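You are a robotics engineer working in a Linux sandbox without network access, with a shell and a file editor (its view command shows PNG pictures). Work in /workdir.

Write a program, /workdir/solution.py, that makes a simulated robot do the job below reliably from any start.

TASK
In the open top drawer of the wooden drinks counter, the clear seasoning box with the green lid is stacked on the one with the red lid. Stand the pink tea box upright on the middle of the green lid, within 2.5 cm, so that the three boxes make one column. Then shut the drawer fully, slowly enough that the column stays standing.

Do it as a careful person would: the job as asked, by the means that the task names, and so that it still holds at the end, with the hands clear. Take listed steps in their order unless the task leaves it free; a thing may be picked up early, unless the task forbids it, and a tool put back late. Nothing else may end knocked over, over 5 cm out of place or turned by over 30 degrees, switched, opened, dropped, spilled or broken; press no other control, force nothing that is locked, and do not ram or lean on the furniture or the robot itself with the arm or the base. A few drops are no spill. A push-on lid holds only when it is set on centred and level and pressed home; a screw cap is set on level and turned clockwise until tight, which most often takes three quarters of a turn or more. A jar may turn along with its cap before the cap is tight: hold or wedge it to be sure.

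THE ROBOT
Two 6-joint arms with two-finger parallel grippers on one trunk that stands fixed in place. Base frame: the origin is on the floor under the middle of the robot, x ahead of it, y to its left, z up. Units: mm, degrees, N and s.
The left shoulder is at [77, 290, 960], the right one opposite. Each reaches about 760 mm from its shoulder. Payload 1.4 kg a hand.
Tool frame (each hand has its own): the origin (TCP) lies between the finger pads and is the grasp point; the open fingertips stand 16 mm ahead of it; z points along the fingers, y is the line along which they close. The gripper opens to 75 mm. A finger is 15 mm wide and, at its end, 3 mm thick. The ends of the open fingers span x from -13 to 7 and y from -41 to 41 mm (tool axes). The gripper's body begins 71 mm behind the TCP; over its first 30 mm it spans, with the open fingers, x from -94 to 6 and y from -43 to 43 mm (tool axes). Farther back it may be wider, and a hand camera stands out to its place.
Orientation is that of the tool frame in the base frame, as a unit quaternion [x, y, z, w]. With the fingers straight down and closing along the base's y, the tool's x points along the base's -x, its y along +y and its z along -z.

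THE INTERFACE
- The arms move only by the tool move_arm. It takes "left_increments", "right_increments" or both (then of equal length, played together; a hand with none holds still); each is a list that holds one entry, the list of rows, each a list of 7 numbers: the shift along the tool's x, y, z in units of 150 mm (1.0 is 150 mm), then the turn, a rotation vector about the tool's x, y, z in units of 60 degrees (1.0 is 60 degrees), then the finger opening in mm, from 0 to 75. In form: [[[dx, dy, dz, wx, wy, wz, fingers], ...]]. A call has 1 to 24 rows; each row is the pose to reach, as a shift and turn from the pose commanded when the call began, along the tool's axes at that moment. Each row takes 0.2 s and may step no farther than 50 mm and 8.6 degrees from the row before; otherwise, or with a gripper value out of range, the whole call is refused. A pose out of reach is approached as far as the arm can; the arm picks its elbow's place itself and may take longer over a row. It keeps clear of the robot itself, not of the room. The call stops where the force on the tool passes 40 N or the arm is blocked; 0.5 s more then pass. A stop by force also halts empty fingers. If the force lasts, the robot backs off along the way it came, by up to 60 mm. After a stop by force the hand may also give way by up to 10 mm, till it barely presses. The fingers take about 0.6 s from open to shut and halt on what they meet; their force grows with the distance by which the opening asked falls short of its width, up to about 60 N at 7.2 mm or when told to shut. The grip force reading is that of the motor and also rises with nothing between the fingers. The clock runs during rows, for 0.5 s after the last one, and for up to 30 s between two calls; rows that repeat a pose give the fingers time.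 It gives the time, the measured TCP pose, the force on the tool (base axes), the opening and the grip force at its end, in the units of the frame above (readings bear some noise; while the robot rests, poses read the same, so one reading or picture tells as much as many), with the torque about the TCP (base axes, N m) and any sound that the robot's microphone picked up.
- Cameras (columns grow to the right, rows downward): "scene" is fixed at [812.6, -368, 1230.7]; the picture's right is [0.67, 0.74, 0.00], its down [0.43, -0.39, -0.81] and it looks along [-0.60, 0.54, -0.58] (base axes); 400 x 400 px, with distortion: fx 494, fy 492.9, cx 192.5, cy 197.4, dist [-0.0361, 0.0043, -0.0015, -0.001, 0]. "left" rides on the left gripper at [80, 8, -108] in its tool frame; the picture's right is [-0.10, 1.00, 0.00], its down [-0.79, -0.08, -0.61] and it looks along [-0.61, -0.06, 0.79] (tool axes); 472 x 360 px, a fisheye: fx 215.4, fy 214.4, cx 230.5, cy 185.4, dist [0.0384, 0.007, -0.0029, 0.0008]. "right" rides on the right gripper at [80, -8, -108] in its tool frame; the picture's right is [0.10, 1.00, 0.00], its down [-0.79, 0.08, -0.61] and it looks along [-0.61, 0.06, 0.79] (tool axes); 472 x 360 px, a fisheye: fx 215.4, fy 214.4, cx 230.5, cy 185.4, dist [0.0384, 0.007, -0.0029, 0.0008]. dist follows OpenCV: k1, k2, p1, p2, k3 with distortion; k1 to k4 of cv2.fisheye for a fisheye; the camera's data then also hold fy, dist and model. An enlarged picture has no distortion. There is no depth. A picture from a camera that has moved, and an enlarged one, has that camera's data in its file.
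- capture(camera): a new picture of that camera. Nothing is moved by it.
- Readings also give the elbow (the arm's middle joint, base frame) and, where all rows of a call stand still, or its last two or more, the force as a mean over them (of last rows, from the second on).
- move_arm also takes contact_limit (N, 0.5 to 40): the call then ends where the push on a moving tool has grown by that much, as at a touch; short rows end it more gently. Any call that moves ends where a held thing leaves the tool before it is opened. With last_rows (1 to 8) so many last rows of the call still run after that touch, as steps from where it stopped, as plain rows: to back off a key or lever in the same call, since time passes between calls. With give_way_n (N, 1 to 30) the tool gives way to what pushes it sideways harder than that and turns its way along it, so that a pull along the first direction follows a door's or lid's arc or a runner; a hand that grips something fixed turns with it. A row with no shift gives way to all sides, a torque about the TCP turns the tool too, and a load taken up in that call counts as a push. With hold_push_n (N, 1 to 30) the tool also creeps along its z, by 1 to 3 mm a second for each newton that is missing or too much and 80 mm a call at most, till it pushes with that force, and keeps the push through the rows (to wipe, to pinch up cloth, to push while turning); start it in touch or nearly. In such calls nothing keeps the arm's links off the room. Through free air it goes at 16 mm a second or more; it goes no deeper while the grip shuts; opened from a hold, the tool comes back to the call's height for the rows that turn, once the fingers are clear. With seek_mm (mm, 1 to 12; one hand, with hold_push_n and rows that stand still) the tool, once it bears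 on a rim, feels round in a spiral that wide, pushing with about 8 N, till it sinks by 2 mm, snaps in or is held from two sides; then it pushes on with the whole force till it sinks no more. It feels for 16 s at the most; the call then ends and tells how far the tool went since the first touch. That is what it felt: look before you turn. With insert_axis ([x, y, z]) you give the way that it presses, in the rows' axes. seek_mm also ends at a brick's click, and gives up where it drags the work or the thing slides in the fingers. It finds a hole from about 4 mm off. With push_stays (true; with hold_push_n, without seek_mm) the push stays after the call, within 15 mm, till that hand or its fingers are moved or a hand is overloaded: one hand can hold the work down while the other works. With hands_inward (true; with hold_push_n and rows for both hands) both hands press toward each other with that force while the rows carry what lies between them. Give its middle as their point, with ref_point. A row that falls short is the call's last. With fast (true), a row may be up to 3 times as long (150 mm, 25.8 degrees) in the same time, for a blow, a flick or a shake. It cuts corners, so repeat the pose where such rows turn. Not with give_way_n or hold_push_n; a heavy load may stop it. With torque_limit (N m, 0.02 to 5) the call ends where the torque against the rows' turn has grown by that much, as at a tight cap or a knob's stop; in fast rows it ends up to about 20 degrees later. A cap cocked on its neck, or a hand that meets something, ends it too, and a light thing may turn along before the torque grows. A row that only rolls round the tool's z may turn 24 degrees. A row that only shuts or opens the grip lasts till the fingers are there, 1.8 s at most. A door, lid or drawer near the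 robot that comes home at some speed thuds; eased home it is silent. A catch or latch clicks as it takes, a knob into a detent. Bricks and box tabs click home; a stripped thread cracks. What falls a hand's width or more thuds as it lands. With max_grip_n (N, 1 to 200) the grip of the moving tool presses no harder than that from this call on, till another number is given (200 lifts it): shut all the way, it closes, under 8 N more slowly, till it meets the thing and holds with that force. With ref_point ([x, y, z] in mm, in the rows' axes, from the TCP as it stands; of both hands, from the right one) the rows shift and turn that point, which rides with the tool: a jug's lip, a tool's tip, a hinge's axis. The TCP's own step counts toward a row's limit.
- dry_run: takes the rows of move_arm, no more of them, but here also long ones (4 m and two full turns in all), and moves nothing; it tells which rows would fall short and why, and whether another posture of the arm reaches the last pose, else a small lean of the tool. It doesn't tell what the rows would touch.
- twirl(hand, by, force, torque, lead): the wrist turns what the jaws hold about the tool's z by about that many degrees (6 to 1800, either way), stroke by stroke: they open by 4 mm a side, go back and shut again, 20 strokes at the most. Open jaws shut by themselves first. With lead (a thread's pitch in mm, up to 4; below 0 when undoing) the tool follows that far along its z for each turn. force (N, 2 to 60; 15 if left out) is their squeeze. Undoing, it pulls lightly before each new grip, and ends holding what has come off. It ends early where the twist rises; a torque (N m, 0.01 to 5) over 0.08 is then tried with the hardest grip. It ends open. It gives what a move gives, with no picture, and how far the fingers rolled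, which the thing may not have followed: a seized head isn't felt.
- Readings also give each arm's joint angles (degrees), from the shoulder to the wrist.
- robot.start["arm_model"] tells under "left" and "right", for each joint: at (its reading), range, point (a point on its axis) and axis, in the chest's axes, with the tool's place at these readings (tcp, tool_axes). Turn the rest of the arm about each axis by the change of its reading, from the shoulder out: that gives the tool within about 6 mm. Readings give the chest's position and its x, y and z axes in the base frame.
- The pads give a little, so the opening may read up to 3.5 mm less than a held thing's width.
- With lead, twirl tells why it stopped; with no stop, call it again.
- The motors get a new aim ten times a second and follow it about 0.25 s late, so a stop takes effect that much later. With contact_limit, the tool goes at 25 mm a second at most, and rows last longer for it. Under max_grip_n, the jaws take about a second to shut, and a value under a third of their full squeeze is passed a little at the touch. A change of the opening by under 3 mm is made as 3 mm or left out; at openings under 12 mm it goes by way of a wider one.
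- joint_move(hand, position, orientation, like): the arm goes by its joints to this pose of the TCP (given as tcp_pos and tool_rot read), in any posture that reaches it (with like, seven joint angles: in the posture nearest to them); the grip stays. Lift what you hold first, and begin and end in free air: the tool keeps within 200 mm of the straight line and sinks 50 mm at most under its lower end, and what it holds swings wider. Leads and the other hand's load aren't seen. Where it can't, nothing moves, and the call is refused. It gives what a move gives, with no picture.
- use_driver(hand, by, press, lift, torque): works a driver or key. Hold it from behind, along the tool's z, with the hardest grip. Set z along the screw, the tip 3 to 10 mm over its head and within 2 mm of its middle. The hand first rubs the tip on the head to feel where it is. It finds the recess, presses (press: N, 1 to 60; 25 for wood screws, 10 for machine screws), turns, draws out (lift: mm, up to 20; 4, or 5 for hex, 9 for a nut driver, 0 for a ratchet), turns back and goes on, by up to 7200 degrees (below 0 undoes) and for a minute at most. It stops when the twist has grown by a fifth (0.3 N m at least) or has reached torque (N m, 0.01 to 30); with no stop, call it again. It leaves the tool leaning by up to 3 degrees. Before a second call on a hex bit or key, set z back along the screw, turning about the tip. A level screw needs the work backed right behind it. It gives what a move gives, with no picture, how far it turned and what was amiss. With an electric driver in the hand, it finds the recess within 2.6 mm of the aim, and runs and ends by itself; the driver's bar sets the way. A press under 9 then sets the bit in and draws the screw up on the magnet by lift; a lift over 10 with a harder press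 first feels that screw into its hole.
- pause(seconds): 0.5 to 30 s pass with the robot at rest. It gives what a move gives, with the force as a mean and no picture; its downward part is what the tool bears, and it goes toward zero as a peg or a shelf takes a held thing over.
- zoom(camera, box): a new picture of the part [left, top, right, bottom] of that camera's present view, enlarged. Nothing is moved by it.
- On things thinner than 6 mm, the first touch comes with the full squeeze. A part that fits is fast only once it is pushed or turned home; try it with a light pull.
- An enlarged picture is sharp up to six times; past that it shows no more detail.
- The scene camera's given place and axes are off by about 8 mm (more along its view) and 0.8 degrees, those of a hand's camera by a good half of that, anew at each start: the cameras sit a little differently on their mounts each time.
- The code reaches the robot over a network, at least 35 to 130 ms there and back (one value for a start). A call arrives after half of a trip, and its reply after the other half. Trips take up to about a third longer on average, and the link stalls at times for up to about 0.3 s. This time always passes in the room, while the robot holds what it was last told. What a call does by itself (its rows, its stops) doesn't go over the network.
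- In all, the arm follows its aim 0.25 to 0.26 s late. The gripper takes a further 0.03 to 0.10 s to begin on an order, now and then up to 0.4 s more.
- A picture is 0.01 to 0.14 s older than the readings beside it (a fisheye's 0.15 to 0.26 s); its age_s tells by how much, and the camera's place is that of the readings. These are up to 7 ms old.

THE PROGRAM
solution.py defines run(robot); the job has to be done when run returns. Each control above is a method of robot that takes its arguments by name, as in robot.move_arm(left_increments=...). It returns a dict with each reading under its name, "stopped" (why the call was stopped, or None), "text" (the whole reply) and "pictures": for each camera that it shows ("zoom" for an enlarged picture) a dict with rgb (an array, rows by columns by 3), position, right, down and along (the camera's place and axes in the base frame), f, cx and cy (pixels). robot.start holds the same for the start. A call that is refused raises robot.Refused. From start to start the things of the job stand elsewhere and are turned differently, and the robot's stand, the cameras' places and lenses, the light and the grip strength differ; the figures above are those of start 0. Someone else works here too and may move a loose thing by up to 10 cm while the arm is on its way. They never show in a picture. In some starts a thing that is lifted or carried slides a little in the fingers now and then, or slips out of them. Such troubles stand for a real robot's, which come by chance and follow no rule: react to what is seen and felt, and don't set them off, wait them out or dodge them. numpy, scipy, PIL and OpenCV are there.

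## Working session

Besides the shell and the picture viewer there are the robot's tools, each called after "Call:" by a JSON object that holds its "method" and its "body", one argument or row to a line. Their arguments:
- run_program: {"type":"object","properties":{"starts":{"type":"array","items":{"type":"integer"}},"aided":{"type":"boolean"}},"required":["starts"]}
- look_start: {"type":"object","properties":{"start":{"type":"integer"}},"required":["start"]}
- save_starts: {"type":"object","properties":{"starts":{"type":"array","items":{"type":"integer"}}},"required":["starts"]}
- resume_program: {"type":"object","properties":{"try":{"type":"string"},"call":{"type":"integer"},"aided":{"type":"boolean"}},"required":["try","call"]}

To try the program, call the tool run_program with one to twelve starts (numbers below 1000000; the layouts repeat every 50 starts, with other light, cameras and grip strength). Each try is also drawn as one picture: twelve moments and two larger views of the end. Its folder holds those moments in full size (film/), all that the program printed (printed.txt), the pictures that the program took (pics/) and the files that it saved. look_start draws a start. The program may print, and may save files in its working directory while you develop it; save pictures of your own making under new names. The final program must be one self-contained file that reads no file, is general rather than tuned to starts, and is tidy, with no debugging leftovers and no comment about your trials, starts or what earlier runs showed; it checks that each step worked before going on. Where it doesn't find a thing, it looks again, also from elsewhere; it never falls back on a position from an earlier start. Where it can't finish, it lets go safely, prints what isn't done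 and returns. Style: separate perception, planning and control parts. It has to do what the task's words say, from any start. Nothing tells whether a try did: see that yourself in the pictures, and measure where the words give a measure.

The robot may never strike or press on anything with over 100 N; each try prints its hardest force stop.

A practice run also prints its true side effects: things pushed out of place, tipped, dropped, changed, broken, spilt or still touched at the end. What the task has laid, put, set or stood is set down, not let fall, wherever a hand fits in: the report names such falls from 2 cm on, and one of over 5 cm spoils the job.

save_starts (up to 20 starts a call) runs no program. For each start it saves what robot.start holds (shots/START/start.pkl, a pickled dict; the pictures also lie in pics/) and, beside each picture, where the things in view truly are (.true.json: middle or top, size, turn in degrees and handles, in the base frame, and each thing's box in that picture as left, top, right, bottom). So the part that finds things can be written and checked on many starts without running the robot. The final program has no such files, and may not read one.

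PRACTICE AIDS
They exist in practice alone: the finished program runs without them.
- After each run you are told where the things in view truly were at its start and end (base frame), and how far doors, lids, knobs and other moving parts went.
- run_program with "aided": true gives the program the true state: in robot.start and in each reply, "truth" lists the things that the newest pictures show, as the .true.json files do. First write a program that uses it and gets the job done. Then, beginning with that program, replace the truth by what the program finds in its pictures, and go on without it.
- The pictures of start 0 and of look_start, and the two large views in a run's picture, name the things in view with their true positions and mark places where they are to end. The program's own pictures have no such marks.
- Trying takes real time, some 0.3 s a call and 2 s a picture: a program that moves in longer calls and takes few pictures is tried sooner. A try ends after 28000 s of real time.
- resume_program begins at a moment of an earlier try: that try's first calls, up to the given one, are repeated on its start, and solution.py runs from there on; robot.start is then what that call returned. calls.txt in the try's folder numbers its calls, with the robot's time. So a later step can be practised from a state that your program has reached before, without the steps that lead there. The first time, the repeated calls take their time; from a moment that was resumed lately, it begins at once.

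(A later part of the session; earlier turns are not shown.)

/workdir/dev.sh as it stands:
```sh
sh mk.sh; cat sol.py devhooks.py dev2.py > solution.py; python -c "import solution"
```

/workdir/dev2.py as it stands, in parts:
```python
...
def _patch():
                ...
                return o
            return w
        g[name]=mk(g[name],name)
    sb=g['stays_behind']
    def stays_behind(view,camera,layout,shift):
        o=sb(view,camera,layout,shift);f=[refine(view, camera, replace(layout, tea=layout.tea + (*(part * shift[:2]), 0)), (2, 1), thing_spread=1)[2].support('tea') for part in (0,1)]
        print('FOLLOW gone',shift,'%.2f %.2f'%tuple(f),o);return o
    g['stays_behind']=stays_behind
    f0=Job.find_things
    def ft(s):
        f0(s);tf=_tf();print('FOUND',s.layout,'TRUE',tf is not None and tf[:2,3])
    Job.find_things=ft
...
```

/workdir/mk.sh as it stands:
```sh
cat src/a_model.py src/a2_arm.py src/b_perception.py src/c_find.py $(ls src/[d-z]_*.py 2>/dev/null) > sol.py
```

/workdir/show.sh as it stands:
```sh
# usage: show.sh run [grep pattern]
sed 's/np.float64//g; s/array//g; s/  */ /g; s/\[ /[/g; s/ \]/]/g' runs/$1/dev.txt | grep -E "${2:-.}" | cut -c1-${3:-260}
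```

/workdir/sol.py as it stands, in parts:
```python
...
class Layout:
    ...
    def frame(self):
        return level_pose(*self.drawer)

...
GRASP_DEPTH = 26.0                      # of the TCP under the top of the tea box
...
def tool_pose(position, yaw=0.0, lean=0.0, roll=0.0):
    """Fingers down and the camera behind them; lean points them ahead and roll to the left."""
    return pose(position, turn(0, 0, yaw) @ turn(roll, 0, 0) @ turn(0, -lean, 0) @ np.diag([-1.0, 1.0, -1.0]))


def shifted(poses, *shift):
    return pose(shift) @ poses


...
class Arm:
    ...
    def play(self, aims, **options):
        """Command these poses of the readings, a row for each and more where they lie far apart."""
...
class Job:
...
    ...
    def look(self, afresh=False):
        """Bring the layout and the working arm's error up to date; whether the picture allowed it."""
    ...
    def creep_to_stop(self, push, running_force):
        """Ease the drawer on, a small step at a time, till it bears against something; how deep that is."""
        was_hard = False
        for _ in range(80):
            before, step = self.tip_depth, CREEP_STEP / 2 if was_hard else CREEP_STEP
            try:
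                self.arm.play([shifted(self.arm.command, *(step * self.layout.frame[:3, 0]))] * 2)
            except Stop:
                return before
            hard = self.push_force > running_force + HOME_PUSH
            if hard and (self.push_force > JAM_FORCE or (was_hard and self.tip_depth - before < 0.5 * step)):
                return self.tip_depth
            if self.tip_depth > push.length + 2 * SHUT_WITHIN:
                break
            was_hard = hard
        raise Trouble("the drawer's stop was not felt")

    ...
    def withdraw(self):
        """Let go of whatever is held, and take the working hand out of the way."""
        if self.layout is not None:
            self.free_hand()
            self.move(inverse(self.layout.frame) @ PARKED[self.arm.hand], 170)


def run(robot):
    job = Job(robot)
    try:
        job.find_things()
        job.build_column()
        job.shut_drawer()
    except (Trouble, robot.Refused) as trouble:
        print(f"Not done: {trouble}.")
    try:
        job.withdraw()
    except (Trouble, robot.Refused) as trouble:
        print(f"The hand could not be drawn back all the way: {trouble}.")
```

Call:
{"method": "run_program", "body": {
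  "starts": [17,21,23,25,27,28],
  "aided": true
}}

```text
start 17: the program ran to its end; ended at 170 s after 90 calls; force stops 0; side effects: none; picture: runs/020_start17/film.png
truly, at the start (base frame, mm): lotus tea box middle [595.0, 81.0, 611.0], turned -180.0 degrees; lid of the sugar box middle [524.0, -120.0, 714.0], turned to -0.0 degrees (shut 0.0, open 110.0); top drawer of the drinks counter middle [582.0, -45.0, 647.0], slid to 300.0 (shut 0.0, open 391.0); sugar box middle [520.0, -120.0, 678.0], turned 90.0 degrees; lid of the salt box middle [524.0, -120.0, 642.0], turned to -0.0 degrees (shut 0.0, open 110.0); salt box middle [520.0, -120.0, 606.0], turned 90.0 degrees; takeaway cup middle [770.0, -250.0, 890.0], turned 90.0 degrees
truly, at the end (base frame, mm): lotus tea box middle [825.0, -124.0, 755.0], turned 180.0 degrees; lid of the sugar box middle [825.0, -120.0, 714.0], turned to -0.0 degrees (shut 0.0, open 110.0); top drawer of the drinks counter middle [882.0, -45.0, 647.0], slid to -0.0 (shut 0.0, open 391.0)
truly, parts that move: lid of the sugar box turns from 0 (shut) to 110 (open) degrees: -0 at the start, -0 to -0 on the way, -0 at the end; top drawer of the drinks counter slides from 0 (shut) to 391 (open) mm: 300 at the start, -0 to 300 on the way, -0 at the end; lid of the salt box turns from 0 (shut) to 110 (open) degrees: -0 at the start, -0 to -0 on the way, -0 at the end; second door of the drinks counter turns from 0 (shut) to 110 (open) degrees: 0 at the start, 0 to 0 on the way, 0 at the end

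start 21: the program ran to its end; ended at 217 s after 121 calls; force stops 0; side effects: none; picture: runs/020_start21/film.png
truly, at the start (base frame, mm): lotus tea box middle [421.0, -13.0, 611.0], turned -135.0 degrees; lid of the sugar box middle [526.0, -68.0, 714.0], turned to -0.0 degrees (shut 0.0, open 110.0); top drawer of the drinks counter middle [514.0, 26.0, 647.0], slid to 300.0 (shut 0.0, open 391.0); bowl of soybeans middle [460.0, 361.0, 868.0], turned 135.0 degrees; juice jug middle [326.0, 454.0, 898.0], turned -135.0 degrees; sugar box middle [523.0, -71.0, 678.0], turned 135.0 degrees; lid of the salt box middle [526.0, -68.0, 642.0], turned to -0.0 degrees (shut 0.0, open 110.0)
truly, at the end (base frame, mm): lotus tea box middle [739.0, 141.0, 755.0], turned -135.0 degrees; lid of the sugar box middle [739.0, 145.0, 714.0], turned to -0.0 degrees (shut 0.0, open 110.0); top drawer of the drinks counter middle [726.0, 238.0, 647.0], slid to -0.0 (shut 0.0, open 391.0); juice jug middle [326.0, 454.0, 898.0], turned -135.0 degrees; bowl of soybeans middle [460.0, 361.0, 868.0], turned 135.0 degrees
truly, parts that move: lid of the sugar box turns from 0 (shut) to 110 (open) degrees: -0 at the start, -0 to -0 on the way, -0 at the end; top drawer of the drinks counter slides from 0 (shut) to 391 (open) mm: 300 at the start, -0 to 300 on the way, -0 at the end; lid of the salt box turns from 0 (shut) to 110 (open) degrees: -0 at the start, -0 to -0 on the way, -0 at the end; second door of the drinks counter turns from 0 (shut) to 110 (open) degrees: 0 at the start, 0 to 0 on the way, 0 at the end; motor switch of the cane press turns from -12 (shut) to 12 (open) degrees: -12 at the start, -12 to -12 on the way, -12 at the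 end; front roller of the cane press turns from 0 (shut) to 360 (open) degrees: -0 at the start, -0 to -0 on the way, -0 at the end

start 23: the program ran to its end; ended at 192 s after 108 calls; force stops 0; side effects: none; picture: runs/020_start23/film.png
truly, at the start (base frame, mm): lotus tea box middle [441.0, -24.0, 611.0], turned -135.0 degrees; lid of the sugar box middle [526.0, -68.0, 714.0], turned to -0.0 degrees (shut 0.0, open 110.0); top drawer of the drinks counter middle [514.0, 26.0, 647.0], slid to 300.0 (shut 0.0, open 391.0); dessert bowl middle [550.0, 256.0, 866.0], turned 135.0 degrees; bowl of soybeans middle [460.0, 361.0, 868.0], turned 135.0 degrees; dessert bowl middle [646.0, 161.0, 866.0], turned 135.0 degrees; sugar box middle [523.0, -71.0, 678.0], turned 135.0 degrees; lid of the salt box middle [526.0, -68.0, 642.0], turned to -0.0 degrees (shut 0.0, open 110.0); juice jug middle [326.0, 454.0, 898.0], turned -135.0 degrees; salt box middle [523.0, -71.0, 606.0], turned 135.0 degrees; dessert spoon middle [572.0, 163.0, 575.0], turned 135.0 degrees; dessert spoon middle [627.0, 45.0, 575.0], turned 135.0 degrees; dessert spoon middle [605.0, 201.0, 575.0], turned 135.0 degrees
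truly, at the end (base frame, mm): lotus tea box middle [743.0, 144.0, 755.0], turned -135.0 degrees; lid of the sugar box middle [739.0, 145.0, 714.0], turned to -0.0 degrees (shut 0.0, open 110.0); top drawer of the drinks counter middle [726.0, 238.0, 647.0], slid to -0.0 (shut 0.0, open 391.0); juice jug middle [326.0, 454.0, 898.0], turned -135.0 degrees; bowl of soybeans middle [460.0, 361.0, 868.0], turned 135.0 degrees; dessert bowl middle [550.0, 256.0, 866.0], turned 135.0 degrees
truly, parts that move: lid of the sugar box turns from 0 (shut) to 110 (open) degrees: -0 at the start, -0 to -0 on the way, -0 at the end; top drawer of the drinks counter slides from 0 (shut) to 391 (open) mm: 300 at the start, -0 to 300 on the way, -0 at the end; lid of the salt box turns from 0 (shut) to 110 (open) degrees: -0 at the start, -0 to -0 on the way, -0 at the end; second drawer of the drinks counter slides from 0 (shut) to 391 (open) mm: 0 at the start, 0 to 0 on the way, 0 at the end; motor switch of the cane press turns from -12 (shut) to 12 (open) degrees: -12 at the start, -12 to -12 on the way, -12 at the end; front roller of the cane press turns from 0 (shut) to 360 (open) degrees: -0 at the start, -0 to -0 on the way, -0 at the end

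start 25: the program ran to its end; ended at 202 s after 103 calls; force stops 0; side effects: none; picture: runs/020_start25/film.png
truly, at the start (base frame, mm): lotus tea box middle [525.0, 123.0, 611.0], turned -180.0 degrees; lid of the sugar box middle [474.0, -70.0, 714.0], turned to -0.0 degrees (shut 0.0, open 110.0); top drawer of the drinks counter middle [532.0, 5.0, 647.0], slid to 300.0 (shut 0.0, open 391.0); sugar box middle [470.0, -70.0, 678.0], turned 90.0 degrees; lid of the salt box middle [474.0, -70.0, 642.0], turned to -0.0 degrees (shut 0.0, open 110.0); takeaway cup middle [720.0, -200.0, 890.0], turned 90.0 degrees; salt box middle [470.0, -70.0, 606.0], turned 90.0 degrees; dessert bowl middle [720.0, -74.0, 866.0], turned 90.0 degrees; takeaway cup middle [720.0, -295.0, 890.0], turned 90.0 degrees; takeaway cup middle [720.0, -390.0, 890.0], turned 90.0 degrees; dessert bowl middle [720.0, 61.0, 866.0], turned 90.0 degrees; dessert spoon middle [625.0, -61.0, 575.0], turned 90.0 degrees
truly, at the end (base frame, mm): lotus tea box middle [775.0, -72.0, 755.0], turned -180.0 degrees; lid of the sugar box middle [776.0, -70.0, 714.0], turned to -0.0 degrees (shut 0.0, open 110.0); top drawer of the drinks counter middle [832.0, 5.0, 647.0], slid to -0.0 (shut 0.0, open 391.0); block of tofu middle [130.0, -700.0, 840.0]; plate of tofu middle [130.0, -700.0, 831.0], turned 90.0 degrees
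truly, parts that move: lid of the sugar box turns from 0 (shut) to 110 (open) degrees: -0 at the start, -0 to -0 on the way, -0 at the end; top drawer of the drinks counter slides from 0 (shut) to 391 (open) mm: 300 at the start, -0 to 300 on the way, -0 at the end; lid of the salt box turns from 0 (shut) to 110 (open) degrees: -0 at the start, -0 to -0 on the way, -0 at the end; second door of the drinks counter turns from 0 (shut) to 110 (open) degrees: 0 at the start, 0 to 0 on the way, 0 at the end; second drawer of the drinks counter slides from 0 (shut) to 391 (open) mm: 0 at the start, 0 to 0 on the way, 0 at the end
Trying again: the tea box has been moved.

start 27: the program ran to its end; ended at 202 s after 102 calls; force stops 0; side effects: none; picture: runs/020_start27/film.png
truly, at the start (base frame, mm): lotus tea box middle [472.0, 23.0, 611.0], turned -135.0 degrees; lid of the sugar box middle [562.0, -32.0, 714.0], turned to -0.0 degrees (shut 0.0, open 110.0); top drawer of the drinks counter middle [550.0, 62.0, 647.0], slid to 300.0 (shut 0.0, open 391.0); bowl of soybeans middle [495.0, 396.0, 868.0], turned 135.0 degrees; juice jug middle [362.0, 489.0, 898.0], turned -135.0 degrees; sugar box middle [559.0, -35.0, 678.0], turned 135.0 degrees; lid of the salt box middle [562.0, -32.0, 642.0], turned to -0.0 degrees (shut 0.0, open 110.0); salt box middle [559.0, -35.0, 606.0], turned 135.0 degrees; dessert bowl middle [724.0, 371.0, 866.0], turned 135.0 degrees; dessert spoon middle [607.0, 199.0, 575.0], turned 135.0 degrees
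truly, at the end (base frame, mm): lotus tea box middle [779.0, 182.0, 755.0], turned -135.0 degrees; lid of the sugar box middle [774.0, 180.0, 714.0], turned to -0.0 degrees (shut 0.0, open 110.0); top drawer of the drinks counter middle [762.0, 274.0, 647.0], slid to -0.0 (shut 0.0, open 391.0); juice jug middle [362.0, 489.0, 898.0], turned -135.0 degrees; bowl of soybeans middle [495.0, 396.0, 868.0], turned 135.0 degrees
truly, parts that move: lid of the sugar box turns from 0 (shut) to 110 (open) degrees: -0 at the start, -0 to -0 on the way, -0 at the end; top drawer of the drinks counter slides from 0 (shut) to 391 (open) mm: 300 at the start, -0 to 300 on the way, -0 at the end; lid of the salt box turns from 0 (shut) to 110 (open) degrees: -0 at the start, -0 to -0 on the way, -0 at the end; second door of the drinks counter turns from 0 (shut) to 110 (open) degrees: 0 at the start, 0 to 0 on the way, 0 at the end; second drawer of the drinks counter slides from 0 (shut) to 391 (open) mm: 0 at the start, 0 to 0 on the way, 0 at the end; motor switch of the cane press turns from -12 (shut) to 12 (open) degrees: -12 at the start, -12 to -12 on the way, -12 at the end
Trying again: the tea box has been moved.

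start 28: the program ran to its end; ended at 109 s after 56 calls; force stops 0; side effects: none; picture: runs/020_start28/film.png
truly, at the start (base frame, mm): lotus tea box middle [489.0, 88.0, 611.0], turned -135.0 degrees; lid of the sugar box middle [562.0, -32.0, 714.0], turned to -0.0 degrees (shut 0.0, open 110.0); top drawer of the drinks counter middle [550.0, 62.0, 647.0], slid to 300.0 (shut 0.0, open 391.0); bowl of soybeans middle [495.0, 396.0, 868.0], turned 135.0 degrees; juice jug middle [362.0, 489.0, 898.0], turned -135.0 degrees; dessert bowl middle [648.0, 294.0, 866.0], turned 135.0 degrees; sugar box middle [559.0, -35.0, 678.0], turned 135.0 degrees
truly, at the end (base frame, mm): lotus tea box middle [777.0, 181.0, 755.0], turned -135.0 degrees; lid of the sugar box middle [774.0, 180.0, 714.0], turned to -0.0 degrees (shut 0.0, open 110.0); top drawer of the drinks counter middle [762.0, 274.0, 647.0], slid to -0.0 (shut 0.0, open 391.0); juice jug middle [362.0, 489.0, 898.0], turned -135.0 degrees; bowl of soybeans middle [495.0, 396.0, 868.0], turned 135.0 degrees; dessert bowl middle [648.0, 294.0, 866.0], turned 135.0 degrees
truly, parts that move: lid of the sugar box turns from 0 (shut) to 110 (open) degrees: -0 at the start, -0 to -0 on the way, -0 at the end; top drawer of the drinks counter slides from 0 (shut) to 391 (open) mm: 300 at the start, -0 to 300 on the way, -0 at the end; lid of the salt box turns from 0 (shut) to 110 (open) degrees: -0 at the start, -0 to -0 on the way, -0 at the end; motor switch of the cane press turns from -12 (shut) to 12 (open) degrees: -12 at the start, -12 to -12 on the way, -12 at the end; second drawer of the drinks counter slides from 0 (shut) to 391 (open) mm: 0 at the start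, 0 to 0 on the way, 0 at the end
```

```bash
cd /workdir; python - <<'E'
import glob
def sub(f,a,b,n=1):
    s=open(f).read();assert s.count(a)==n,(f,a,s.count(a));open(f,'w').write(s.replace(a,b))
M,=glob.glob('src/a_m*');A,=glob.glob('src/a2*');B,=glob.glob('src/b_*');C,=glob.glob('src/c_*');P,=glob.glob('src/d_*');K,=glob.glob('src/e_*');J,=glob.glob('src/f_*')
sub(J,'''            print("push", round(self.tip_depth, 1), "F", self.arm.force @ self.layout.frame[:3, :3])\n''','',2)
s=open(J).read();a=s.index('MOST_ROUNDS = 16');b=s.index('class Job')
s=s[:a]+'''MOST_ROUNDS = 20                  # of looking, planning and acting on the tea box
WELL_CENTRED = 12.0               # the tea box's greatest distance from the middle of the lid
DRAG_STEP = 12.0                  # between two checks that the dragged box comes along
DRAG_SLIP = 1.1                   # way of the dragging fingertip over that of the box
PUSH_SPEED = 45.0                 # of the drawer, in mm per second
CREEP_ZONE, CREEP_STEP = 30.0, 2.0        # the last part of the drawer's way, and the steps that it is gone in
RUNNING_FORCE, JAM_FORCE = 12.0, 30.0     # in N: what moves a drawer if that can't be felt, and what is too much
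HOME_PUSH = 8.0                   # in N, beyond the force that moves the drawer, at its stop
SHUT_WITHIN = 25.0                # of where the drawer's stop was reckoned to be


'''+s[b:]
s=s.replace('''class Job:
    def __init__''','''class Job:
    """The steps of the job, and what is known so far of the arms and the layout."""

    def __init__''')
open(J,'w').write(s)
sub(K,'''ROW_TIME, MOST_ROWS, LONGEST_ROW = 0.2, 24, 34.0
GRIP_FORCE = 16.0
''','''ROW_TIME, MOST_ROWS, LONGEST_ROW = 0.2, 24, 34.0        # of a call to move_arm
GRIP_FORCE = 16.0                                       # in N: holds the tea box and doesn't dent it
''')
sub(K,'''LOOKOUTS = [tool_pose((x, y, 1010), yaw, 10) for x, y, yaw in ((420, -120, 20), (480, -30, 40), (380, 30, 0), (450, -220, -25))]
''','''LOOKOUTS = [tool_pose((x, y, 1010), yaw, 10)             # of the right hand, in the search for the drawer
            for x, y, yaw in ((420, -120, 20), (480, -30, 40), (380, 30, 0), (450, -220, -25))]
''')
sub(K,'''    """One arm, moved by its true poses in the base frame; error leads from its readings to those."""''',
'''    """One arm, moved by its true poses in the base frame.

    error leads from the readings to those poses, and doubt is how far off it may have got since the last look.
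    """''')
sub(P,'''    for v in (48, 65, 84):
''','''    for v in -np.sign(layout.lid[1]) * np.array((48, 65, 84)):
''')
sub(P,'''    """Rows of u, v and merit for the places on the drawer's floor from which the tea box could be picked."""''','''    """Rows of u, v and merit for the places beside the stack from which the tea box could be picked."""''')
sub(M,'''TEA_SIZE = (130.0, 65.0, 75.0)
TEA_WEIGHT, FLOOR_FRICTION = 1.9, 0.45
''','''TEA_SIZE = (130.0, 65.0, 75.0)    # length, width and height when it stands upright
TEA_WEIGHT = 1.9                  # in N
FLOOR_FRICTION = 0.45             # of the tea box in the drawer
''')
sub(M,"OPEN = 75.0\n","OPEN = 75.0                       # gap of the open fingers\n")
sub(B,'''COLOUR_OF = {''','''# The colour by which each body stands out, and the least step in it that counts as an edge.
COLOUR_OF = {''')
E
sh mk.sh; awk 'length>120{print FILENAME":"FNR": "length": "$0}' src/*; grep -n "print(" sol.py; python -m pyflakes sol.py 2>&1 | head; wc sol.py
```

```text
src/d_plan.py:163: 121:     grasps = np.array([tool_pose((offset, 0, TEA_SIZE[2] / 2 - GRASP_DEPTH), flip, lean) for flip, lean, offset in ways])
1517:                print(f"Trying again: {setback}.")
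1587:                print(f"Trying again: {setback}.")
1604:        print(f"Not done: {trouble}.")
1608:        print(f"The hand could not be drawn back all the way: {trouble}.")
python3.13: No module named pyflakes
 1608  9725 80676 sol.py
```

```bash
cd /workdir; python - <<'E'
import glob
def sub(f,a,b,n=1):
    s=open(f).read();assert s.count(a)==n,(f,a,s.count(a));open(f,'w').write(s.replace(a,b))
P,=glob.glob('src/d_*');J,=glob.glob('src/f_*')
sub(P,'''    grasps = np.array([tool_pose((offset, 0, TEA_SIZE[2] / 2 - GRASP_DEPTH), flip, lean) for flip, lean, offset in ways])
''','''    grasps = np.array([tool_pose((along, 0, TEA_SIZE[2] / 2 - GRASP_DEPTH), flip, lean) for flip, lean, along in ways])
''')
s=open(J).read();a=s.index('def run(robot)')
s=s[:a]+'''def run(robot):
    job = Job(robot)
    steps = {"finding the drawer": job.find_things,
             "standing the tea box on the green lid": job.build_column,
             "shutting the drawer": job.shut_drawer}
    try:
        for name in list(steps):
            steps[name]()
            del steps[name]
    except (Trouble, robot.Refused) as trouble:
        print(f"Not done: {', '.join(steps)} ({trouble}).")
    try:
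        job.withdraw()
    except (Trouble, robot.Refused) as trouble:
        print(f"The hand could not be drawn back all the way: {trouble}.")
'''
open(J,'w').write(s)
E
sh mk.sh; python - <<'E'
import ast,re
s=open('/workdir/sol.py').read();t=ast.parse(s)
names=set()
for n in ast.walk(t):
    if isinstance(n,(ast.FunctionDef,ast.ClassDef)):names.add(n.name)
    if isinstance(n,ast.Name) and isinstance(n.ctx,ast.Store):names.add(n.id)
    if isinstance(n,ast.alias):names.add(n.asname or n.name)
    if isinstance(n,ast.arg):names.add(n.arg)
print([n for n in names if len(re.findall(r'\b'+n+r'\b',s))<2])
E
grep -ohiE "[^']*(thud|sound|click)[^']*" runs/*/dev.txt | sort | uniq -c | sort -rn | head; grep -liE "thud" runs/*/dev.txt; awk 'length>120' sol.py
```

```text
[]
     15 heard: thud
runs/014_start13/dev.txt
runs/014_start3/dev.txt
runs/015_start15/dev.txt
runs/015_start2/dev.txt
runs/015_start26/dev.txt
runs/016_start26/dev.txt
runs/016_start4/dev.txt
runs/017_start19/dev.txt
runs/017_start8/dev.txt
runs/018_start11/dev.txt
runs/018_start25/dev.txt
runs/019_start11/dev.txt
runs/019_start21/dev.txt
runs/020_start23/dev.txt
```

```bash
cd /workdir; for r in 020_start23 019_start11 017_start8 017_start19 016_start4 015_start15; do echo == $r; sh show.sh $r . 400 | grep -B1 -A1 thud | sed 's/TRUE.*), [-0-9]*, 0)//' | cut -c1-210; done
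```

```text
== 020_start23
push 317.5 F [-15.8 4.2 6.7]
 #102 t179.8 right rows 2 d [0.4 0.2 1.9] at [693.4, 9.2, 749.1] F [-14.1, -8.2, 7.0] gap 0.0 0.8 ['heard: thud']
push 319.5 F [-15.8 4. 7.]
== 019_start11
push 307.8 F [-11.2 1.8 2.2]
 #164 t303.4 left rows 2 d [0.2 0.1 2.] at [630.3, 137.9, 756.2] F [-9.0, -7.6, 1.4] gap 0.0 0.0 ['heard: thud']
push 309.4 F [-11.7 0.9 1.4]
== 017_start8
push 291.4 F [-9.8 1. 4.6]
 #98 t181.9 right rows 2 d [0.5 0.3 1.9] at [597.8, 139.9, 758.9] F [-10.3, -8.4, 6.4] gap 0.0 0.6 ['heard: thud']
push 293.4 F [-13.2 1.3 6.4]
== 017_start19
push 296.6 F [-12.3 3.5 7.4]
 #69 t135.8 right rows 2 d [0.6 0.1 1.9] at [671.1, -3.9, 747.0] F [-9.7, -4.8, 5.2] gap 0.0 0.8 ['heard: thud']
push 298.5 F [-10.3 3.2 5.2]
== 016_start4
push 307.0 F [-14.8 -0.3 4.7]
 #77 t152.9 right rows 2 d [0.6 0.1 1.9] at [615.8, 131.8, 741.5] F [-13.2, -12.0, 5.4] gap 0.0 0.2 ['heard: thud']
push 309.1 F [-17.8 0.9 5.4]
== 015_start15
push 268.0 off [-1.4 1.2 4.4 0.3 -0.9 0.1] F [-13.6 2.6 7.5]
 #61 t129.2 right rows 4 d [4. -0.9 19.7] at [622.7, 107.5, 759.2] F [-13.4, -8.6, 8.7] gap 0.6 1.0 ['heard: thud']
push 289.1 off [-0.8 0.7 4.6 0.2 -0.2 0.] F [-15.6 3.3 8.7]
```

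```bash
cd /workdir; for r in 020_start23 019_start11 017_start8 017_start19 020_start17 020_start27 020_start28; do echo == $r; sh show.sh $r . 400 | grep -E "^push|thud" | awk '{ if ($1=="push") printf "%s(%s) ", $2, $4; else printf "THUD "}' | tr -d '[' | rev | cut -c1-260 | rev; echo; done
```

```text
== 020_start23

== 019_start11

== 017_start8

== 017_start19

== 020_start17

== 020_start27

== 020_start28
bash: rev: command not found
bash: rev: command not found
bash: rev: command not found
bash: rev: command not found
bash: rev: command not found
bash: rev: command not found
bash: rev: command not found
bash: rev: command not found
bash: rev: command not found
bash: rev: command not found
bash: rev: command not found
bash: rev: command not found
bash: rev: command not found
bash: rev: command not found
```

```bash
cd /workdir; for r in 020_start23 019_start11 017_start8 017_start19 020_start17 020_start27 020_start28; do echo == $r; sh show.sh $r . 400 | grep -E "^push|thud" | tail -18 | awk '{ if ($1=="push") printf "%s(%s) ", $2, $4; else printf "THUD "}' | tr -d '['; echo; done
```

```text
== 020_start23
292.7(-14.8) 295.1(-15.3) 296.4(-15.6) 298.9(-16.4) 300.7(-15.6) 302.3(-15.1) 304.5(-16.) 306.9(-16.2) 308.5(-16.1) 310.7(-17.2) 313.2(-18.2) 315.3(-14.9) 317.5(-15.8) THUD 319.5(-15.8) 319.9(-20.1) 320.8(-23.7) 321.1(-23.4) 
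== 019_start11
301.2(-11.2) 303.3(-11.) 306.8(-9.4) 307.8(-11.2) THUD 309.4(-11.7) 309.5(-12.3) 309.6(-12.3) 309.8(-13.2) 310.1(-14.9) 310.3(-14.2) 310.5(-14.8) 310.6(-16.5) 310.8(-17.1) 311.1(-18.) 311.1(-17.3) 311.3(-18.5) 311.2(-18.6) 
== 017_start8
15.9(-6.4) 55.0(-7.5) 98.0(-4.8) 139.1(-6.1) 179.5(-6.6) 221.8(-10.2) 265.0(-10.) 279.1(-9.8) 281.5(-9.6) 284.4(-9.1) 286.1(-9.6) 288.0(-9.1) 289.7(-9.1) 291.4(-9.8) THUD 293.4(-13.2) 293.4(-22.3) 293.5(-23.1) 
== 017_start19
225.8(-6.2) 266.6(-9.1) 276.5(-9.2) 278.3(-8.5) 281.1(-8.4) 282.9(-9.4) 284.4(-8.9) 286.9(-6.) 288.6(-9.) 291.0(-13.8) 292.6(-12.6) 294.4(-8.7) 296.6(-12.3) THUD 298.5(-10.3) 299.0(-9.2) 299.2(-17.) 299.3(-17.8) 
== 020_start17
275.5(-13.8) 277.1(-13.5) 278.7(-12.5) 281.3(-16.) 282.8(-13.5) 284.6(-13.1) 287.2(-14.4) 289.2(-14.2) 290.5(-14.1) 292.9(-14.1) 295.1(-14.4) 297.7(-14.) 300.1(-14.3) 301.6(-13.6) 303.4(-17.) 303.7(-19.7) 304.1(-23.4) 304.3(-23.9) 
== 020_start27
219.5(-8.4) 260.7(-10.2) 272.2(-9.1) 274.3(-8.9) 276.1(-9.) 278.0(-10.5) 279.9(-9.4) 282.0(-9.6) 284.3(-9.) 286.1(-10.5) 288.1(-10.3) 289.8(-10.) 292.0(-10.7) 294.1(-11.1) 296.4(-10.7) 298.3(-14.1) 298.6(-20.9) 298.7(-24.9) 
== 020_start28
98.6(-7.3) 140.4(-8.3) 181.4(-8.5) 224.2(-6.8) 266.3(-10.2) 267.6(-10.7) 270.1(-12.7) 272.1(-9.9) 273.6(-10.7) 275.8(-15.5) 277.6(-9.4) 279.8(-10.2) 281.8(-10.2) 283.8(-11.) 285.7(-10.) 287.1(-13.6) 287.5(-23.6) 287.6(-26.1) 
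```

```bash
cd /workdir; python - <<'E'
import glob
def sub(f,a,b,n=1):
    s=open(f).read();assert s.count(a)==n,(f,a,s.count(a));open(f,'w').write(s.replace(a,b))
J,=glob.glob('src/f_*')
sub(J,'''                self.arm.play([shifted(self.arm.command, *(step * self.layout.frame[:3, 0]))] * 2)
''','''                self.arm.play([shifted(self.arm.command, *(part * step * self.layout.frame[:3, 0]))
                               for part in (0.25, 0.5, 0.75, 1, 1)])
''')
sub('dev2.py','''    f0=Job.find_things''','''    pf=Job.push_force.fget
    def push_force(s):
        if getattr(s,'_n',0)!=s.robot.n: s._n=s.robot.n;print("push", round(s.tip_depth, 1), "F", s.arm.force @ s.layout.frame[:3, :3])
        return pf(s)
    Job.push_force=property(push_force)
    f0=Job.find_things''')
E
sh dev.sh
```

```text
(no output)
```

Call:
{"method": "run_program", "body": {
  "starts": [0,12,24,29],
  "aided": true
}}

```text
start 0: the program ran to its end; ended at 192 s after 97 calls; force stops 0; side effects: none; picture: runs/021_start0/film.png
truly, at the start (base frame, mm): lotus tea box middle [440.0, 132.0, 611.0], turned -135.0 degrees; lid of the sugar box middle [526.0, -68.0, 714.0], turned to -0.0 degrees (shut 0.0, open 110.0); top drawer of the drinks counter middle [514.0, 26.0, 647.0], slid to 300.0 (shut 0.0, open 391.0); dessert bowl middle [551.0, 197.0, 866.0], turned 135.0 degrees; bowl of soybeans middle [460.0, 361.0, 868.0], turned 135.0 degrees; juice jug middle [326.0, 454.0, 898.0], turned -135.0 degrees; dessert bowl middle [646.0, 102.0, 866.0], turned 135.0 degrees; sugar box middle [523.0, -71.0, 678.0], turned 135.0 degrees; lid of the salt box middle [526.0, -68.0, 642.0], turned to -0.0 degrees (shut 0.0, open 110.0); salt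 box middle [523.0, -71.0, 606.0], turned 135.0 degrees
truly, at the end (base frame, mm): lotus tea box middle [740.0, 144.0, 755.0], turned -135.0 degrees; lid of the sugar box middle [739.0, 144.0, 714.0], turned to -0.0 degrees (shut 0.0, open 110.0); top drawer of the drinks counter middle [726.0, 238.0, 647.0], slid to -0.0 (shut 0.0, open 391.0); juice jug middle [326.0, 454.0, 898.0], turned -135.0 degrees; bowl of soybeans middle [460.0, 361.0, 868.0], turned 135.0 degrees; dessert bowl middle [551.0, 197.0, 866.0], turned 135.0 degrees
truly, parts that move: lid of the sugar box turns from 0 (shut) to 110 (open) degrees: -0 at the start, -0 to -0 on the way, -0 at the end; top drawer of the drinks counter slides from 0 (shut) to 391 (open) mm: 300 at the start, -0 to 300.1 on the way, -0 at the end; lid of the salt box turns from 0 (shut) to 110 (open) degrees: -0 at the start, -0 to -0 on the way, -0 at the end; motor switch of the cane press turns from -12 (shut) to 12 (open) degrees: -12 at the start, -12 to -12 on the way, -12 at the end; front roller of the cane press turns from 0 (shut) to 360 (open) degrees: -0 at the start, -0 to -0 on the way, -0 at the end; second drawer of the drinks counter slides from 0 (shut) to 391 (open) mm: 0 at the start, 0 to 0 on the way, 0 at the end

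start 12: the program ran to its end; ended at 220 s after 100 calls; force stops 0; side effects: none; picture: runs/021_start12/film.png
truly, at the start (base frame, mm): lotus tea box middle [421.0, 103.0, 611.0], turned -135.0 degrees; lid of the sugar box middle [491.0, -32.0, 714.0], turned to -0.0 degrees (shut 0.0, open 110.0); top drawer of the drinks counter middle [479.0, 62.0, 647.0], slid to 300.0 (shut 0.0, open 391.0); bowl of soybeans middle [424.0, 396.0, 868.0], turned 135.0 degrees; dessert bowl middle [605.0, 322.0, 866.0], turned 135.0 degrees; juice jug middle [291.0, 489.0, 898.0], turned -135.0 degrees; sugar box middle [488.0, -35.0, 678.0], turned 135.0 degrees; lid of the salt box middle [491.0, -32.0, 642.0], turned to -0.0 degrees (shut 0.0, open 110.0); dessert bowl middle [700.0, 226.0, 866.0], turned 135.0 degrees; salt box middle [488.0, -35.0, 606.0], turned 135.0 degrees; dessert spoon middle [537.0, 199.0, 575.0], turned 135.0 degrees; dessert spoon middle [570.0, 236.0, 575.0], turned 135.0 degrees; takeaway cup middle [757.0, 49.0, 890.0], turned 135.0 degrees
truly, at the end (base frame, mm): lotus tea box middle [703.0, 179.0, 755.0], turned -135.0 degrees; lid of the sugar box middle [703.0, 180.0, 714.0], turned to -0.0 degrees (shut 0.0, open 110.0); top drawer of the drinks counter middle [691.0, 274.0, 647.0], slid to -0.0 (shut 0.0, open 391.0); juice jug middle [291.0, 489.0, 898.0], turned -135.0 degrees; bowl of soybeans middle [424.0, 396.0, 868.0], turned 135.0 degrees; dessert bowl middle [605.0, 322.0, 866.0], turned 135.0 degrees
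truly, parts that move: lid of the sugar box turns from 0 (shut) to 110 (open) degrees: -0 at the start, -0 to -0 on the way, -0 at the end; top drawer of the drinks counter slides from 0 (shut) to 391 (open) mm: 300 at the start, -0 to 300 on the way, -0 at the end; lid of the salt box turns from 0 (shut) to 110 (open) degrees: -0 at the start, -0 to -0 on the way, -0 at the end; second door of the drinks counter turns from 0 (shut) to 110 (open) degrees: 0 at the start, 0 to 0 on the way, 0 at the end; second drawer of the drinks counter slides from 0 (shut) to 391 (open) mm: 0 at the start, 0 to 0 on the way, 0 at the end; motor switch of the cane press turns from -12 (shut) to 12 (open) degrees: -12 at the start, -12 to -12 on the way, -12 at the end
Trying again: the tea box has been moved.

start 24: the program ran to its end; ended at 195 s after 84 calls; force stops 0; side effects: none; picture: runs/021_start24/film.png
truly, at the start (base frame, mm): lotus tea box middle [412.0, 59.0, 611.0], turned -135.0 degrees; lid of the sugar box middle [526.0, -68.0, 714.0], turned to -0.0 degrees (shut 0.0, open 110.0); top drawer of the drinks counter middle [514.0, 26.0, 647.0], slid to 300.0 (shut 0.0, open 391.0); bowl of soybeans middle [460.0, 361.0, 868.0], turned 135.0 degrees; dessert bowl middle [603.0, 203.0, 866.0], turned 135.0 degrees; juice jug middle [326.0, 454.0, 898.0], turned -135.0 degrees; sugar box middle [523.0, -71.0, 678.0], turned 135.0 degrees; lid of the salt box middle [526.0, -68.0, 642.0], turned to -0.0 degrees (shut 0.0, open 110.0); dessert bowl middle [699.0, 107.0, 866.0], turned 135.0 degrees; salt box middle [523.0, -71.0, 606.0], turned 135.0 degrees
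truly, at the end (base frame, mm): lotus tea box middle [742.0, 146.0, 755.0], turned -135.0 degrees; lid of the sugar box middle [737.0, 143.0, 714.0], turned to -0.0 degrees (shut 0.0, open 110.0); top drawer of the drinks counter middle [726.0, 238.0, 647.0], slid to -0.0 (shut 0.0, open 391.0); juice jug middle [326.0, 454.0, 898.0], turned -135.0 degrees; bowl of soybeans middle [460.0, 361.0, 868.0], turned 135.0 degrees; dessert bowl middle [603.0, 203.0, 866.0], turned 135.0 degrees
truly, parts that move: lid of the sugar box turns from 0 (shut) to 110 (open) degrees: -0 at the start, -0 to -0 on the way, -0 at the end; top drawer of the drinks counter slides from 0 (shut) to 391 (open) mm: 300 at the start, -0 to 300 on the way, -0 at the end; lid of the salt box turns from 0 (shut) to 110 (open) degrees: -0 at the start, -0 to -0 on the way, -0 at the end; motor switch of the cane press turns from -12 (shut) to 12 (open) degrees: -12 at the start, -12 to -12 on the way, -12 at the end; front roller of the cane press turns from 0 (shut) to 360 (open) degrees: -0 at the start, -0 to -0 on the way, -0 at the end; second door of the drinks counter turns from 0 (shut) to 110 (open) degrees: 0 at the start, 0 to 0 on the way, 0 at the end

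start 29: the program ran to its end; ended at 200 s after 100 calls; force stops 1, the hardest at 40 N; side effects: none; picture: runs/021_start29/film.png
truly, at the start (base frame, mm): lotus tea box middle [457.0, 92.0, 611.0], turned -135.0 degrees; lid of the sugar box middle [526.0, -68.0, 714.0], turned to -0.0 degrees (shut 0.0, open 110.0); top drawer of the drinks counter middle [514.0, 26.0, 647.0], slid to 300.0 (shut 0.0, open 391.0); dessert bowl middle [554.0, 201.0, 866.0], turned 135.0 degrees; bowl of soybeans middle [460.0, 361.0, 868.0], turned 135.0 degrees; juice jug middle [326.0, 454.0, 898.0], turned -135.0 degrees; dessert bowl middle [650.0, 105.0, 866.0], turned 135.0 degrees; sugar box middle [523.0, -71.0, 678.0], turned 135.0 degrees; lid of the salt box middle [526.0, -68.0, 642.0], turned to -0.0 degrees (shut 0.0, open 110.0)
truly, at the end (base frame, mm): lotus tea box middle [744.0, 147.0, 755.0], turned -135.0 degrees; lid of the sugar box middle [738.0, 145.0, 714.0], turned to -0.0 degrees (shut 0.0, open 110.0); top drawer of the drinks counter middle [726.0, 238.0, 647.0], slid to -0.0 (shut 0.0, open 391.0); juice jug middle [326.0, 454.0, 898.0], turned -135.0 degrees; bowl of soybeans middle [460.0, 361.0, 868.0], turned 135.0 degrees; dessert bowl middle [554.0, 201.0, 866.0], turned 135.0 degrees
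truly, parts that move: lid of the sugar box turns from 0 (shut) to 110 (open) degrees: -0 at the start, -0 to -0 on the way, -0 at the end; top drawer of the drinks counter slides from 0 (shut) to 391 (open) mm: 300 at the start, -0 to 300 on the way, -0 at the end; lid of the salt box turns from 0 (shut) to 110 (open) degrees: -0 at the start, -0 to -0 on the way, -0 at the end; motor switch of the cane press turns from -12 (shut) to 12 (open) degrees: -12 at the start, -12 to -12 on the way, -12 at the end; front roller of the cane press turns from 0 (shut) to 360 (open) degrees: -0 at the start, -0 to -0 on the way, -0 at the end
Trying again: the tea box has been moved.
Trying again: stopped in row 11 (right hand): the held thing left the tool; the commanded pose is now the meas
Trying again: stopped in row 10 (right hand): the force on the tool passed its limit at 40 N (the readings are
```

```bash
cd /workdir; grep -c thud runs/021*/dev.txt; sh show.sh 021_start29 "." 420 > /tmp/a.txt; n=$(grep -n "passed its limit" /tmp/a.txt | head -1 | cut -d: -f1); m=$(grep -n "left the tool" /tmp/a.txt | head -1 | cut -d: -f1); echo $m $n; sed -n "$((m-4)),$((n+6))p" /tmp/a.txt | sed 's/stopped in row\(.\{50\}\).*/STOP\1/' | cut -c1-340
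```

```text
runs/021_start0/dev.txt:0
runs/021_start12/dev.txt:0
runs/021_start24/dev.txt:1
runs/021_start29/dev.txt:1
52 86
 #43 t85.7 right rows 7 d [30.7 -2.1 42.8] at [455.2, 102.5, 633.2] F [-3.9, -5.6, 3.3] gap 75.0 0.0 
 #44 t88.3 right rows 6 d [0. 0. 0.] at [456.0, 104.5, 633.9] F [-5.0, -5.3, 3.4] gap 64.0 13.4 {'max_grip_n': 16.0} 
 #45 t89.9 right rows 5 d [-38.5 1.5 -42.] at [454.0, 101.1, 664.1] F [4.1, 3.2, -5.2] gap 64.0 13.3 
LOOK #46 FAIL d7 err [7.6 -19.6 -10.5 -5.8 0.2 0.2] at [192.4 83.2 653.3] lid [131.7 -75.4 -0.] op299 tea None 574.0 TRUE (([208.1, 87. , 639.]), 6, 1) li0.82/29 ('HELD', ([-7.4, 0.4, 22.1]), 'box', ([208.8, 85.4, 636.9]), ([-0. , -0.8, 6.]))
 #47 t94.7 right rows 13 d [-9.2 15.5 -161.9] at [417.3, 63.2, 803.1] F [-0.4, -0.5, 1.4] gap 47.0 0.1 STOP 11 (right hand): the held thing left the tool; th
Trying again: STOP 11 (right hand): the held thing left the tool; th
 #49 t98.6 right rows 6 d [0. 0. 0.] at [417.2, 63.4, 803.4] F [-2.3, -1.6, 0.6] gap 75.0 0.1 {'max_grip_n': 16.0} 
 #50 t101.0 right rows 7 d [-22.3 -57.8 -96.3] at [441.7, -2.3, 895.7] F [-7.2, -4.4, -2.3] gap 75.0 0.1 
LOOK #51 ok d17 err [5.9 -14.5 -4. -5.7 0.6 1.7] at [112.2 24.3 891.4] lid [131.4 -75.6 0.] op299 tea [168.4 89.4 0.] 574.0 TRUE (([168.5, 88.4, 611.]), 0, 0) pa0.80/481 le0.95/302 ri0.91/334 wo0.55/279 li1.00/219 te0.92/225 
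PLAN right m0.8 z [3.6 0. -9.3] x [-9.3 0. -3.6] p [8. 0. 11.5] shift None 1.1s
 #52 t106.1 right rows 12 d [-22.2 53.5 193.] at [437.7, 84.7, 715.8] F [-3.6, -3.5, 1.4] gap 75.0 0.1 
LOOK #53 ok d11 err [7.8 -19.3 -8.5 -5.8 -0. 0.8] at [169.8 83.2 707.] lid [131.6 -75.4 -0.] op299 tea [167.9 88.5 0.1] 574.0 TRUE (([168.5, 88.4, 611.]), 0, 0) wo1.00/128 li1.00/175 te0.86/441 
 #54 t107.5 right rows 3 d [-2.8 7.8 6.] at [438.8, 93.9, 714.1] F [-4.0, -4.8, 2.3] gap 75.0 0.0 
LOOK #55 ok d3 err [8.2 -20.1 -9.1 -5.9 -0.2 0.7] at [177. 88.3 704.8] lid [131.6 -75.3 -0.] op299 tea [167.8 88.2 -0.] 574.0 TRUE (([168.5, 88.4, 611.]), 0, 0) wo1.00/128 li1.00/144 te0.85/458 
 #56 t109.2 right rows 4 d [9.3 -3.9 19.4] at [438.0, 93.0, 691.9] F [-3.5, -2.3, 1.7] gap 75.0 0.1 
LOOK #57 ok d4 err [7.7 -19.7 -8.8 -5.9 -0. 0.5] at [175.5 88.9 682.8] lid [131.7 -75.3 -0.1] op299 tea [167.5 88.2 -0.5] 574.0 TRUE (([168.5, 88.4, 611.]), 0, 0) wo1.00/95 li0.97/125 te0.84/494 
 #58 t110.6 right rows 3 d [4.1 -1.5 8.8] at [437.8, 91.8, 681.8] F [-4.4, -3.9, 2.2] gap 75.0 0.2 
 #59 t112.6 right rows 7 d [20.4 -3.9 45.5] at [439.1, 94.2, 631.7] F [-4.7, -4.5, 2.5] gap 75.0 0.1 
 #60 t115.3 right rows 6 d [0. 0. 0.] at [440.3, 94.7, 632.0] F [-4.9, -4.3, 2.7] gap 64.1 12.6 {'max_grip_n': 16.0} 
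 #61 t116.9 right rows 5 d [-29. 4.8 -45.1] at [438.1, 92.9, 663.9] F [5.6, 4.5, -5.4] gap 64.1 12.4 
LOOK #62 FAIL d7 err [7.7 -19.7 -8.8 -5.9 -0. 0.5] at [175.8 88.6 654.9] lid [131.7 -75.3 -0.1] op299 tea None 574.0 TRUE (([164.9, 89.1, 641.]), 0, 0) li0.84/81 ('HELD', ([14.6, 0.3, 9.8]), 'box', ([165.6, 88.9, 640.5]), ([-0.5, 0.8, -0.6]))
 #63 t121.1 right rows 11 d [-29.6 10.2 -140.9] at [414.0, 68.1, 804.4] F [3.0, 3.4, -4.1] gap 64.1 12.2 
LOOK #64 ok d13 err [7.7 -18.8 -10.4 -5.9 0.1 1.] at [141.8 89.5 793.6] lid [131.7 -75.3 -0.1] op299 tea None 574.0 TRUE (([131.7, 89.8, 781.]), 0, 0) le1.00/332 ri0.49/128 wo1.00/166 li1.00/238 ('HELD', ([14.5, 0.5, 9.]), 'box', ([131.6, 90. , 779.9]), ([-0.1, -0.8, 0.2]))
 #65 t124.8 right rows 11 d [-3.4 -168. -6.8] at [532.5, -48.9, 809.5] F [-6.3, -2.7, -1.8] gap 63.8 14.8 
LOOK #66 ok d10 err [0.1 -14.6 -7.5 -5.1 1.5 1.1] at [139. -69.2 801.5] lid [131.7 -75.3 -0.1] op299 tea None 574.0 TRUE (([133.1, -68.6, 787.]), -1, 4) le0.84/209 ri1.00/366 wo1.00/199 li1.00/1 ('HELD', ([14.8, 0.6, 11.6]), 'box', ([129.3, -68. , 785.4]), ([1.9, -4.2, -0.7]))
 #67 t127.2 right rows 4 d [3.8 -8.5 15.9] at [537.6, -51.2, 791.0] F [-6.4, -3.3, -1.7] gap 63.8 14.6 
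 #68 t128.5 right rows 3 d [2.5 -1.8 6.5] at [539.7, -51.5, 786.4] F [-6.3, -3.4, -1.4] gap 63.8 15.3 
 #69 t129.7 right rows 3 d [3.7 -0.1 6.] at [541.7, -50.4, 782.1] F [1.0, 0.5, -0.5] gap 63.8 14.4 
 #70 t130.9 right rows 3 d [5.7 0.5 5.1] at [540.6, -51.3, 779.1] F [0.7, 0.1, 0.5] gap 64.0 15.0 
 #71 t132.2 right rows 3 d [4.3 0.3 5.7] at [540.6, -50.5, 777.0] F [-1.4, -1.4, 1.7] gap 64.0 14.6 
 #72 t134.0 right rows 6 d [0. 0. 0.] at [542.6, -50.5, 776.1] F [1.4, 0.4, 1.2] gap 75.0 0.0 {'max_grip_n': 16.0} 
 #73 t136.2 right rows 8 d [-9.9 3.2 -75.9] at [524.3, -65.8, 836.1] F [5.5, 3.9, -0.7] gap 75.0 0.1 
 #74 t138.7 right rows 7 d [-7.7 100. -45.4] at [446.5, -3.3, 894.5] F [3.6, 1.3, 0.2] gap 75.0 0.0 
LOOK #75 ok d12 err [6.4 -15.5 -4.1 -5.7 0.7 1.5] at [114.9 18.6 890.] lid [132. -75.3 -0.1] op299 tea [139.3 -78.7 -0.1] 714.5 TRUE (([137.4, -77.1, 755.]), 0, 0) pa0.82/462 le0.98/317 ri0.94/343 wo0.58/290 li0.96/74 te0.89/317 
PLAN plan_push ('right', [(([9.4, 0. , -3.4]), ([-15. , -135. , 750.5])), (([9.5, -2.5, -1.7]), ([283.9, -130.9, 747.8]))])
 #76 t147.5 right rows 6 d [0. 0. 0.] at [447.2, -4.4, 894.1] F [0.1, 0.0, 1.1] gap 0.0 0.1 {'max_grip_n': 16.0} 
 #77 t153.7 right rows 24 d [170.7 -129. 55.3] at [420.2, -192.4, 814.7] F [-4.3, 2.9, 9.1] gap 0.0 0.1 
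 #78 t155.6 right rows 6 d [-23.6 -47.9 2.2] at [411.9, -199.0, 805.3] F [-7.4, 8.0, 19.2] gap 0.0 0.0 
 #79 t158.1 right rows 10 d [-46.8 -48.1 11.8] at [405.1, -196.7, 814.3] F [-0.8, 0.3, 3.8] gap 0.0 0.0 STOP 10 (right hand): the force on the tool passed its
 #80 t160.4 right rows 8 d [-30.9 -65.4 -55.] at [413.5, -266.6, 744.7] F [0.9, -1.4, 2.7] gap 0.0 0.1 ['stops so far: 1, the hardest at 40 N']
Trying again: STOP 10 (right hand): the force on the tool passed its
PLAN plan_push ('right', [(([9.4, 0. , -3.4]), ([-15. , -135. , 750.5])), (([9.5, -2.5, -1.7]), ([283.9, -130.9, 747.8]))])
 #81 t163.9 right rows 6 d [0. 0. 0.] at [413.5, -266.6, 744.6] F [0.3, -0.3, 0.5] gap 0.0 0.0 {'max_grip_n': 16.0} ['stops so far: 1, the hardest at 40 N']
 #82 t165.3 right rows 4 d [-0.9 17.7 41.6] at [450.7, -241.4, 747.1] F [-1.1, 0.7, 0.6] gap 0.0 0.1 ['stops so far: 1, the hardest at 40 N']
 #83 t167.0 right rows 5 d [18.6 12. 16.5] at [452.1, -225.2, 750.9] F [-5.1, -5.3, 2.9] gap 0.0 0.0 ['stops so far: 1, the hardest at 40 N']
```

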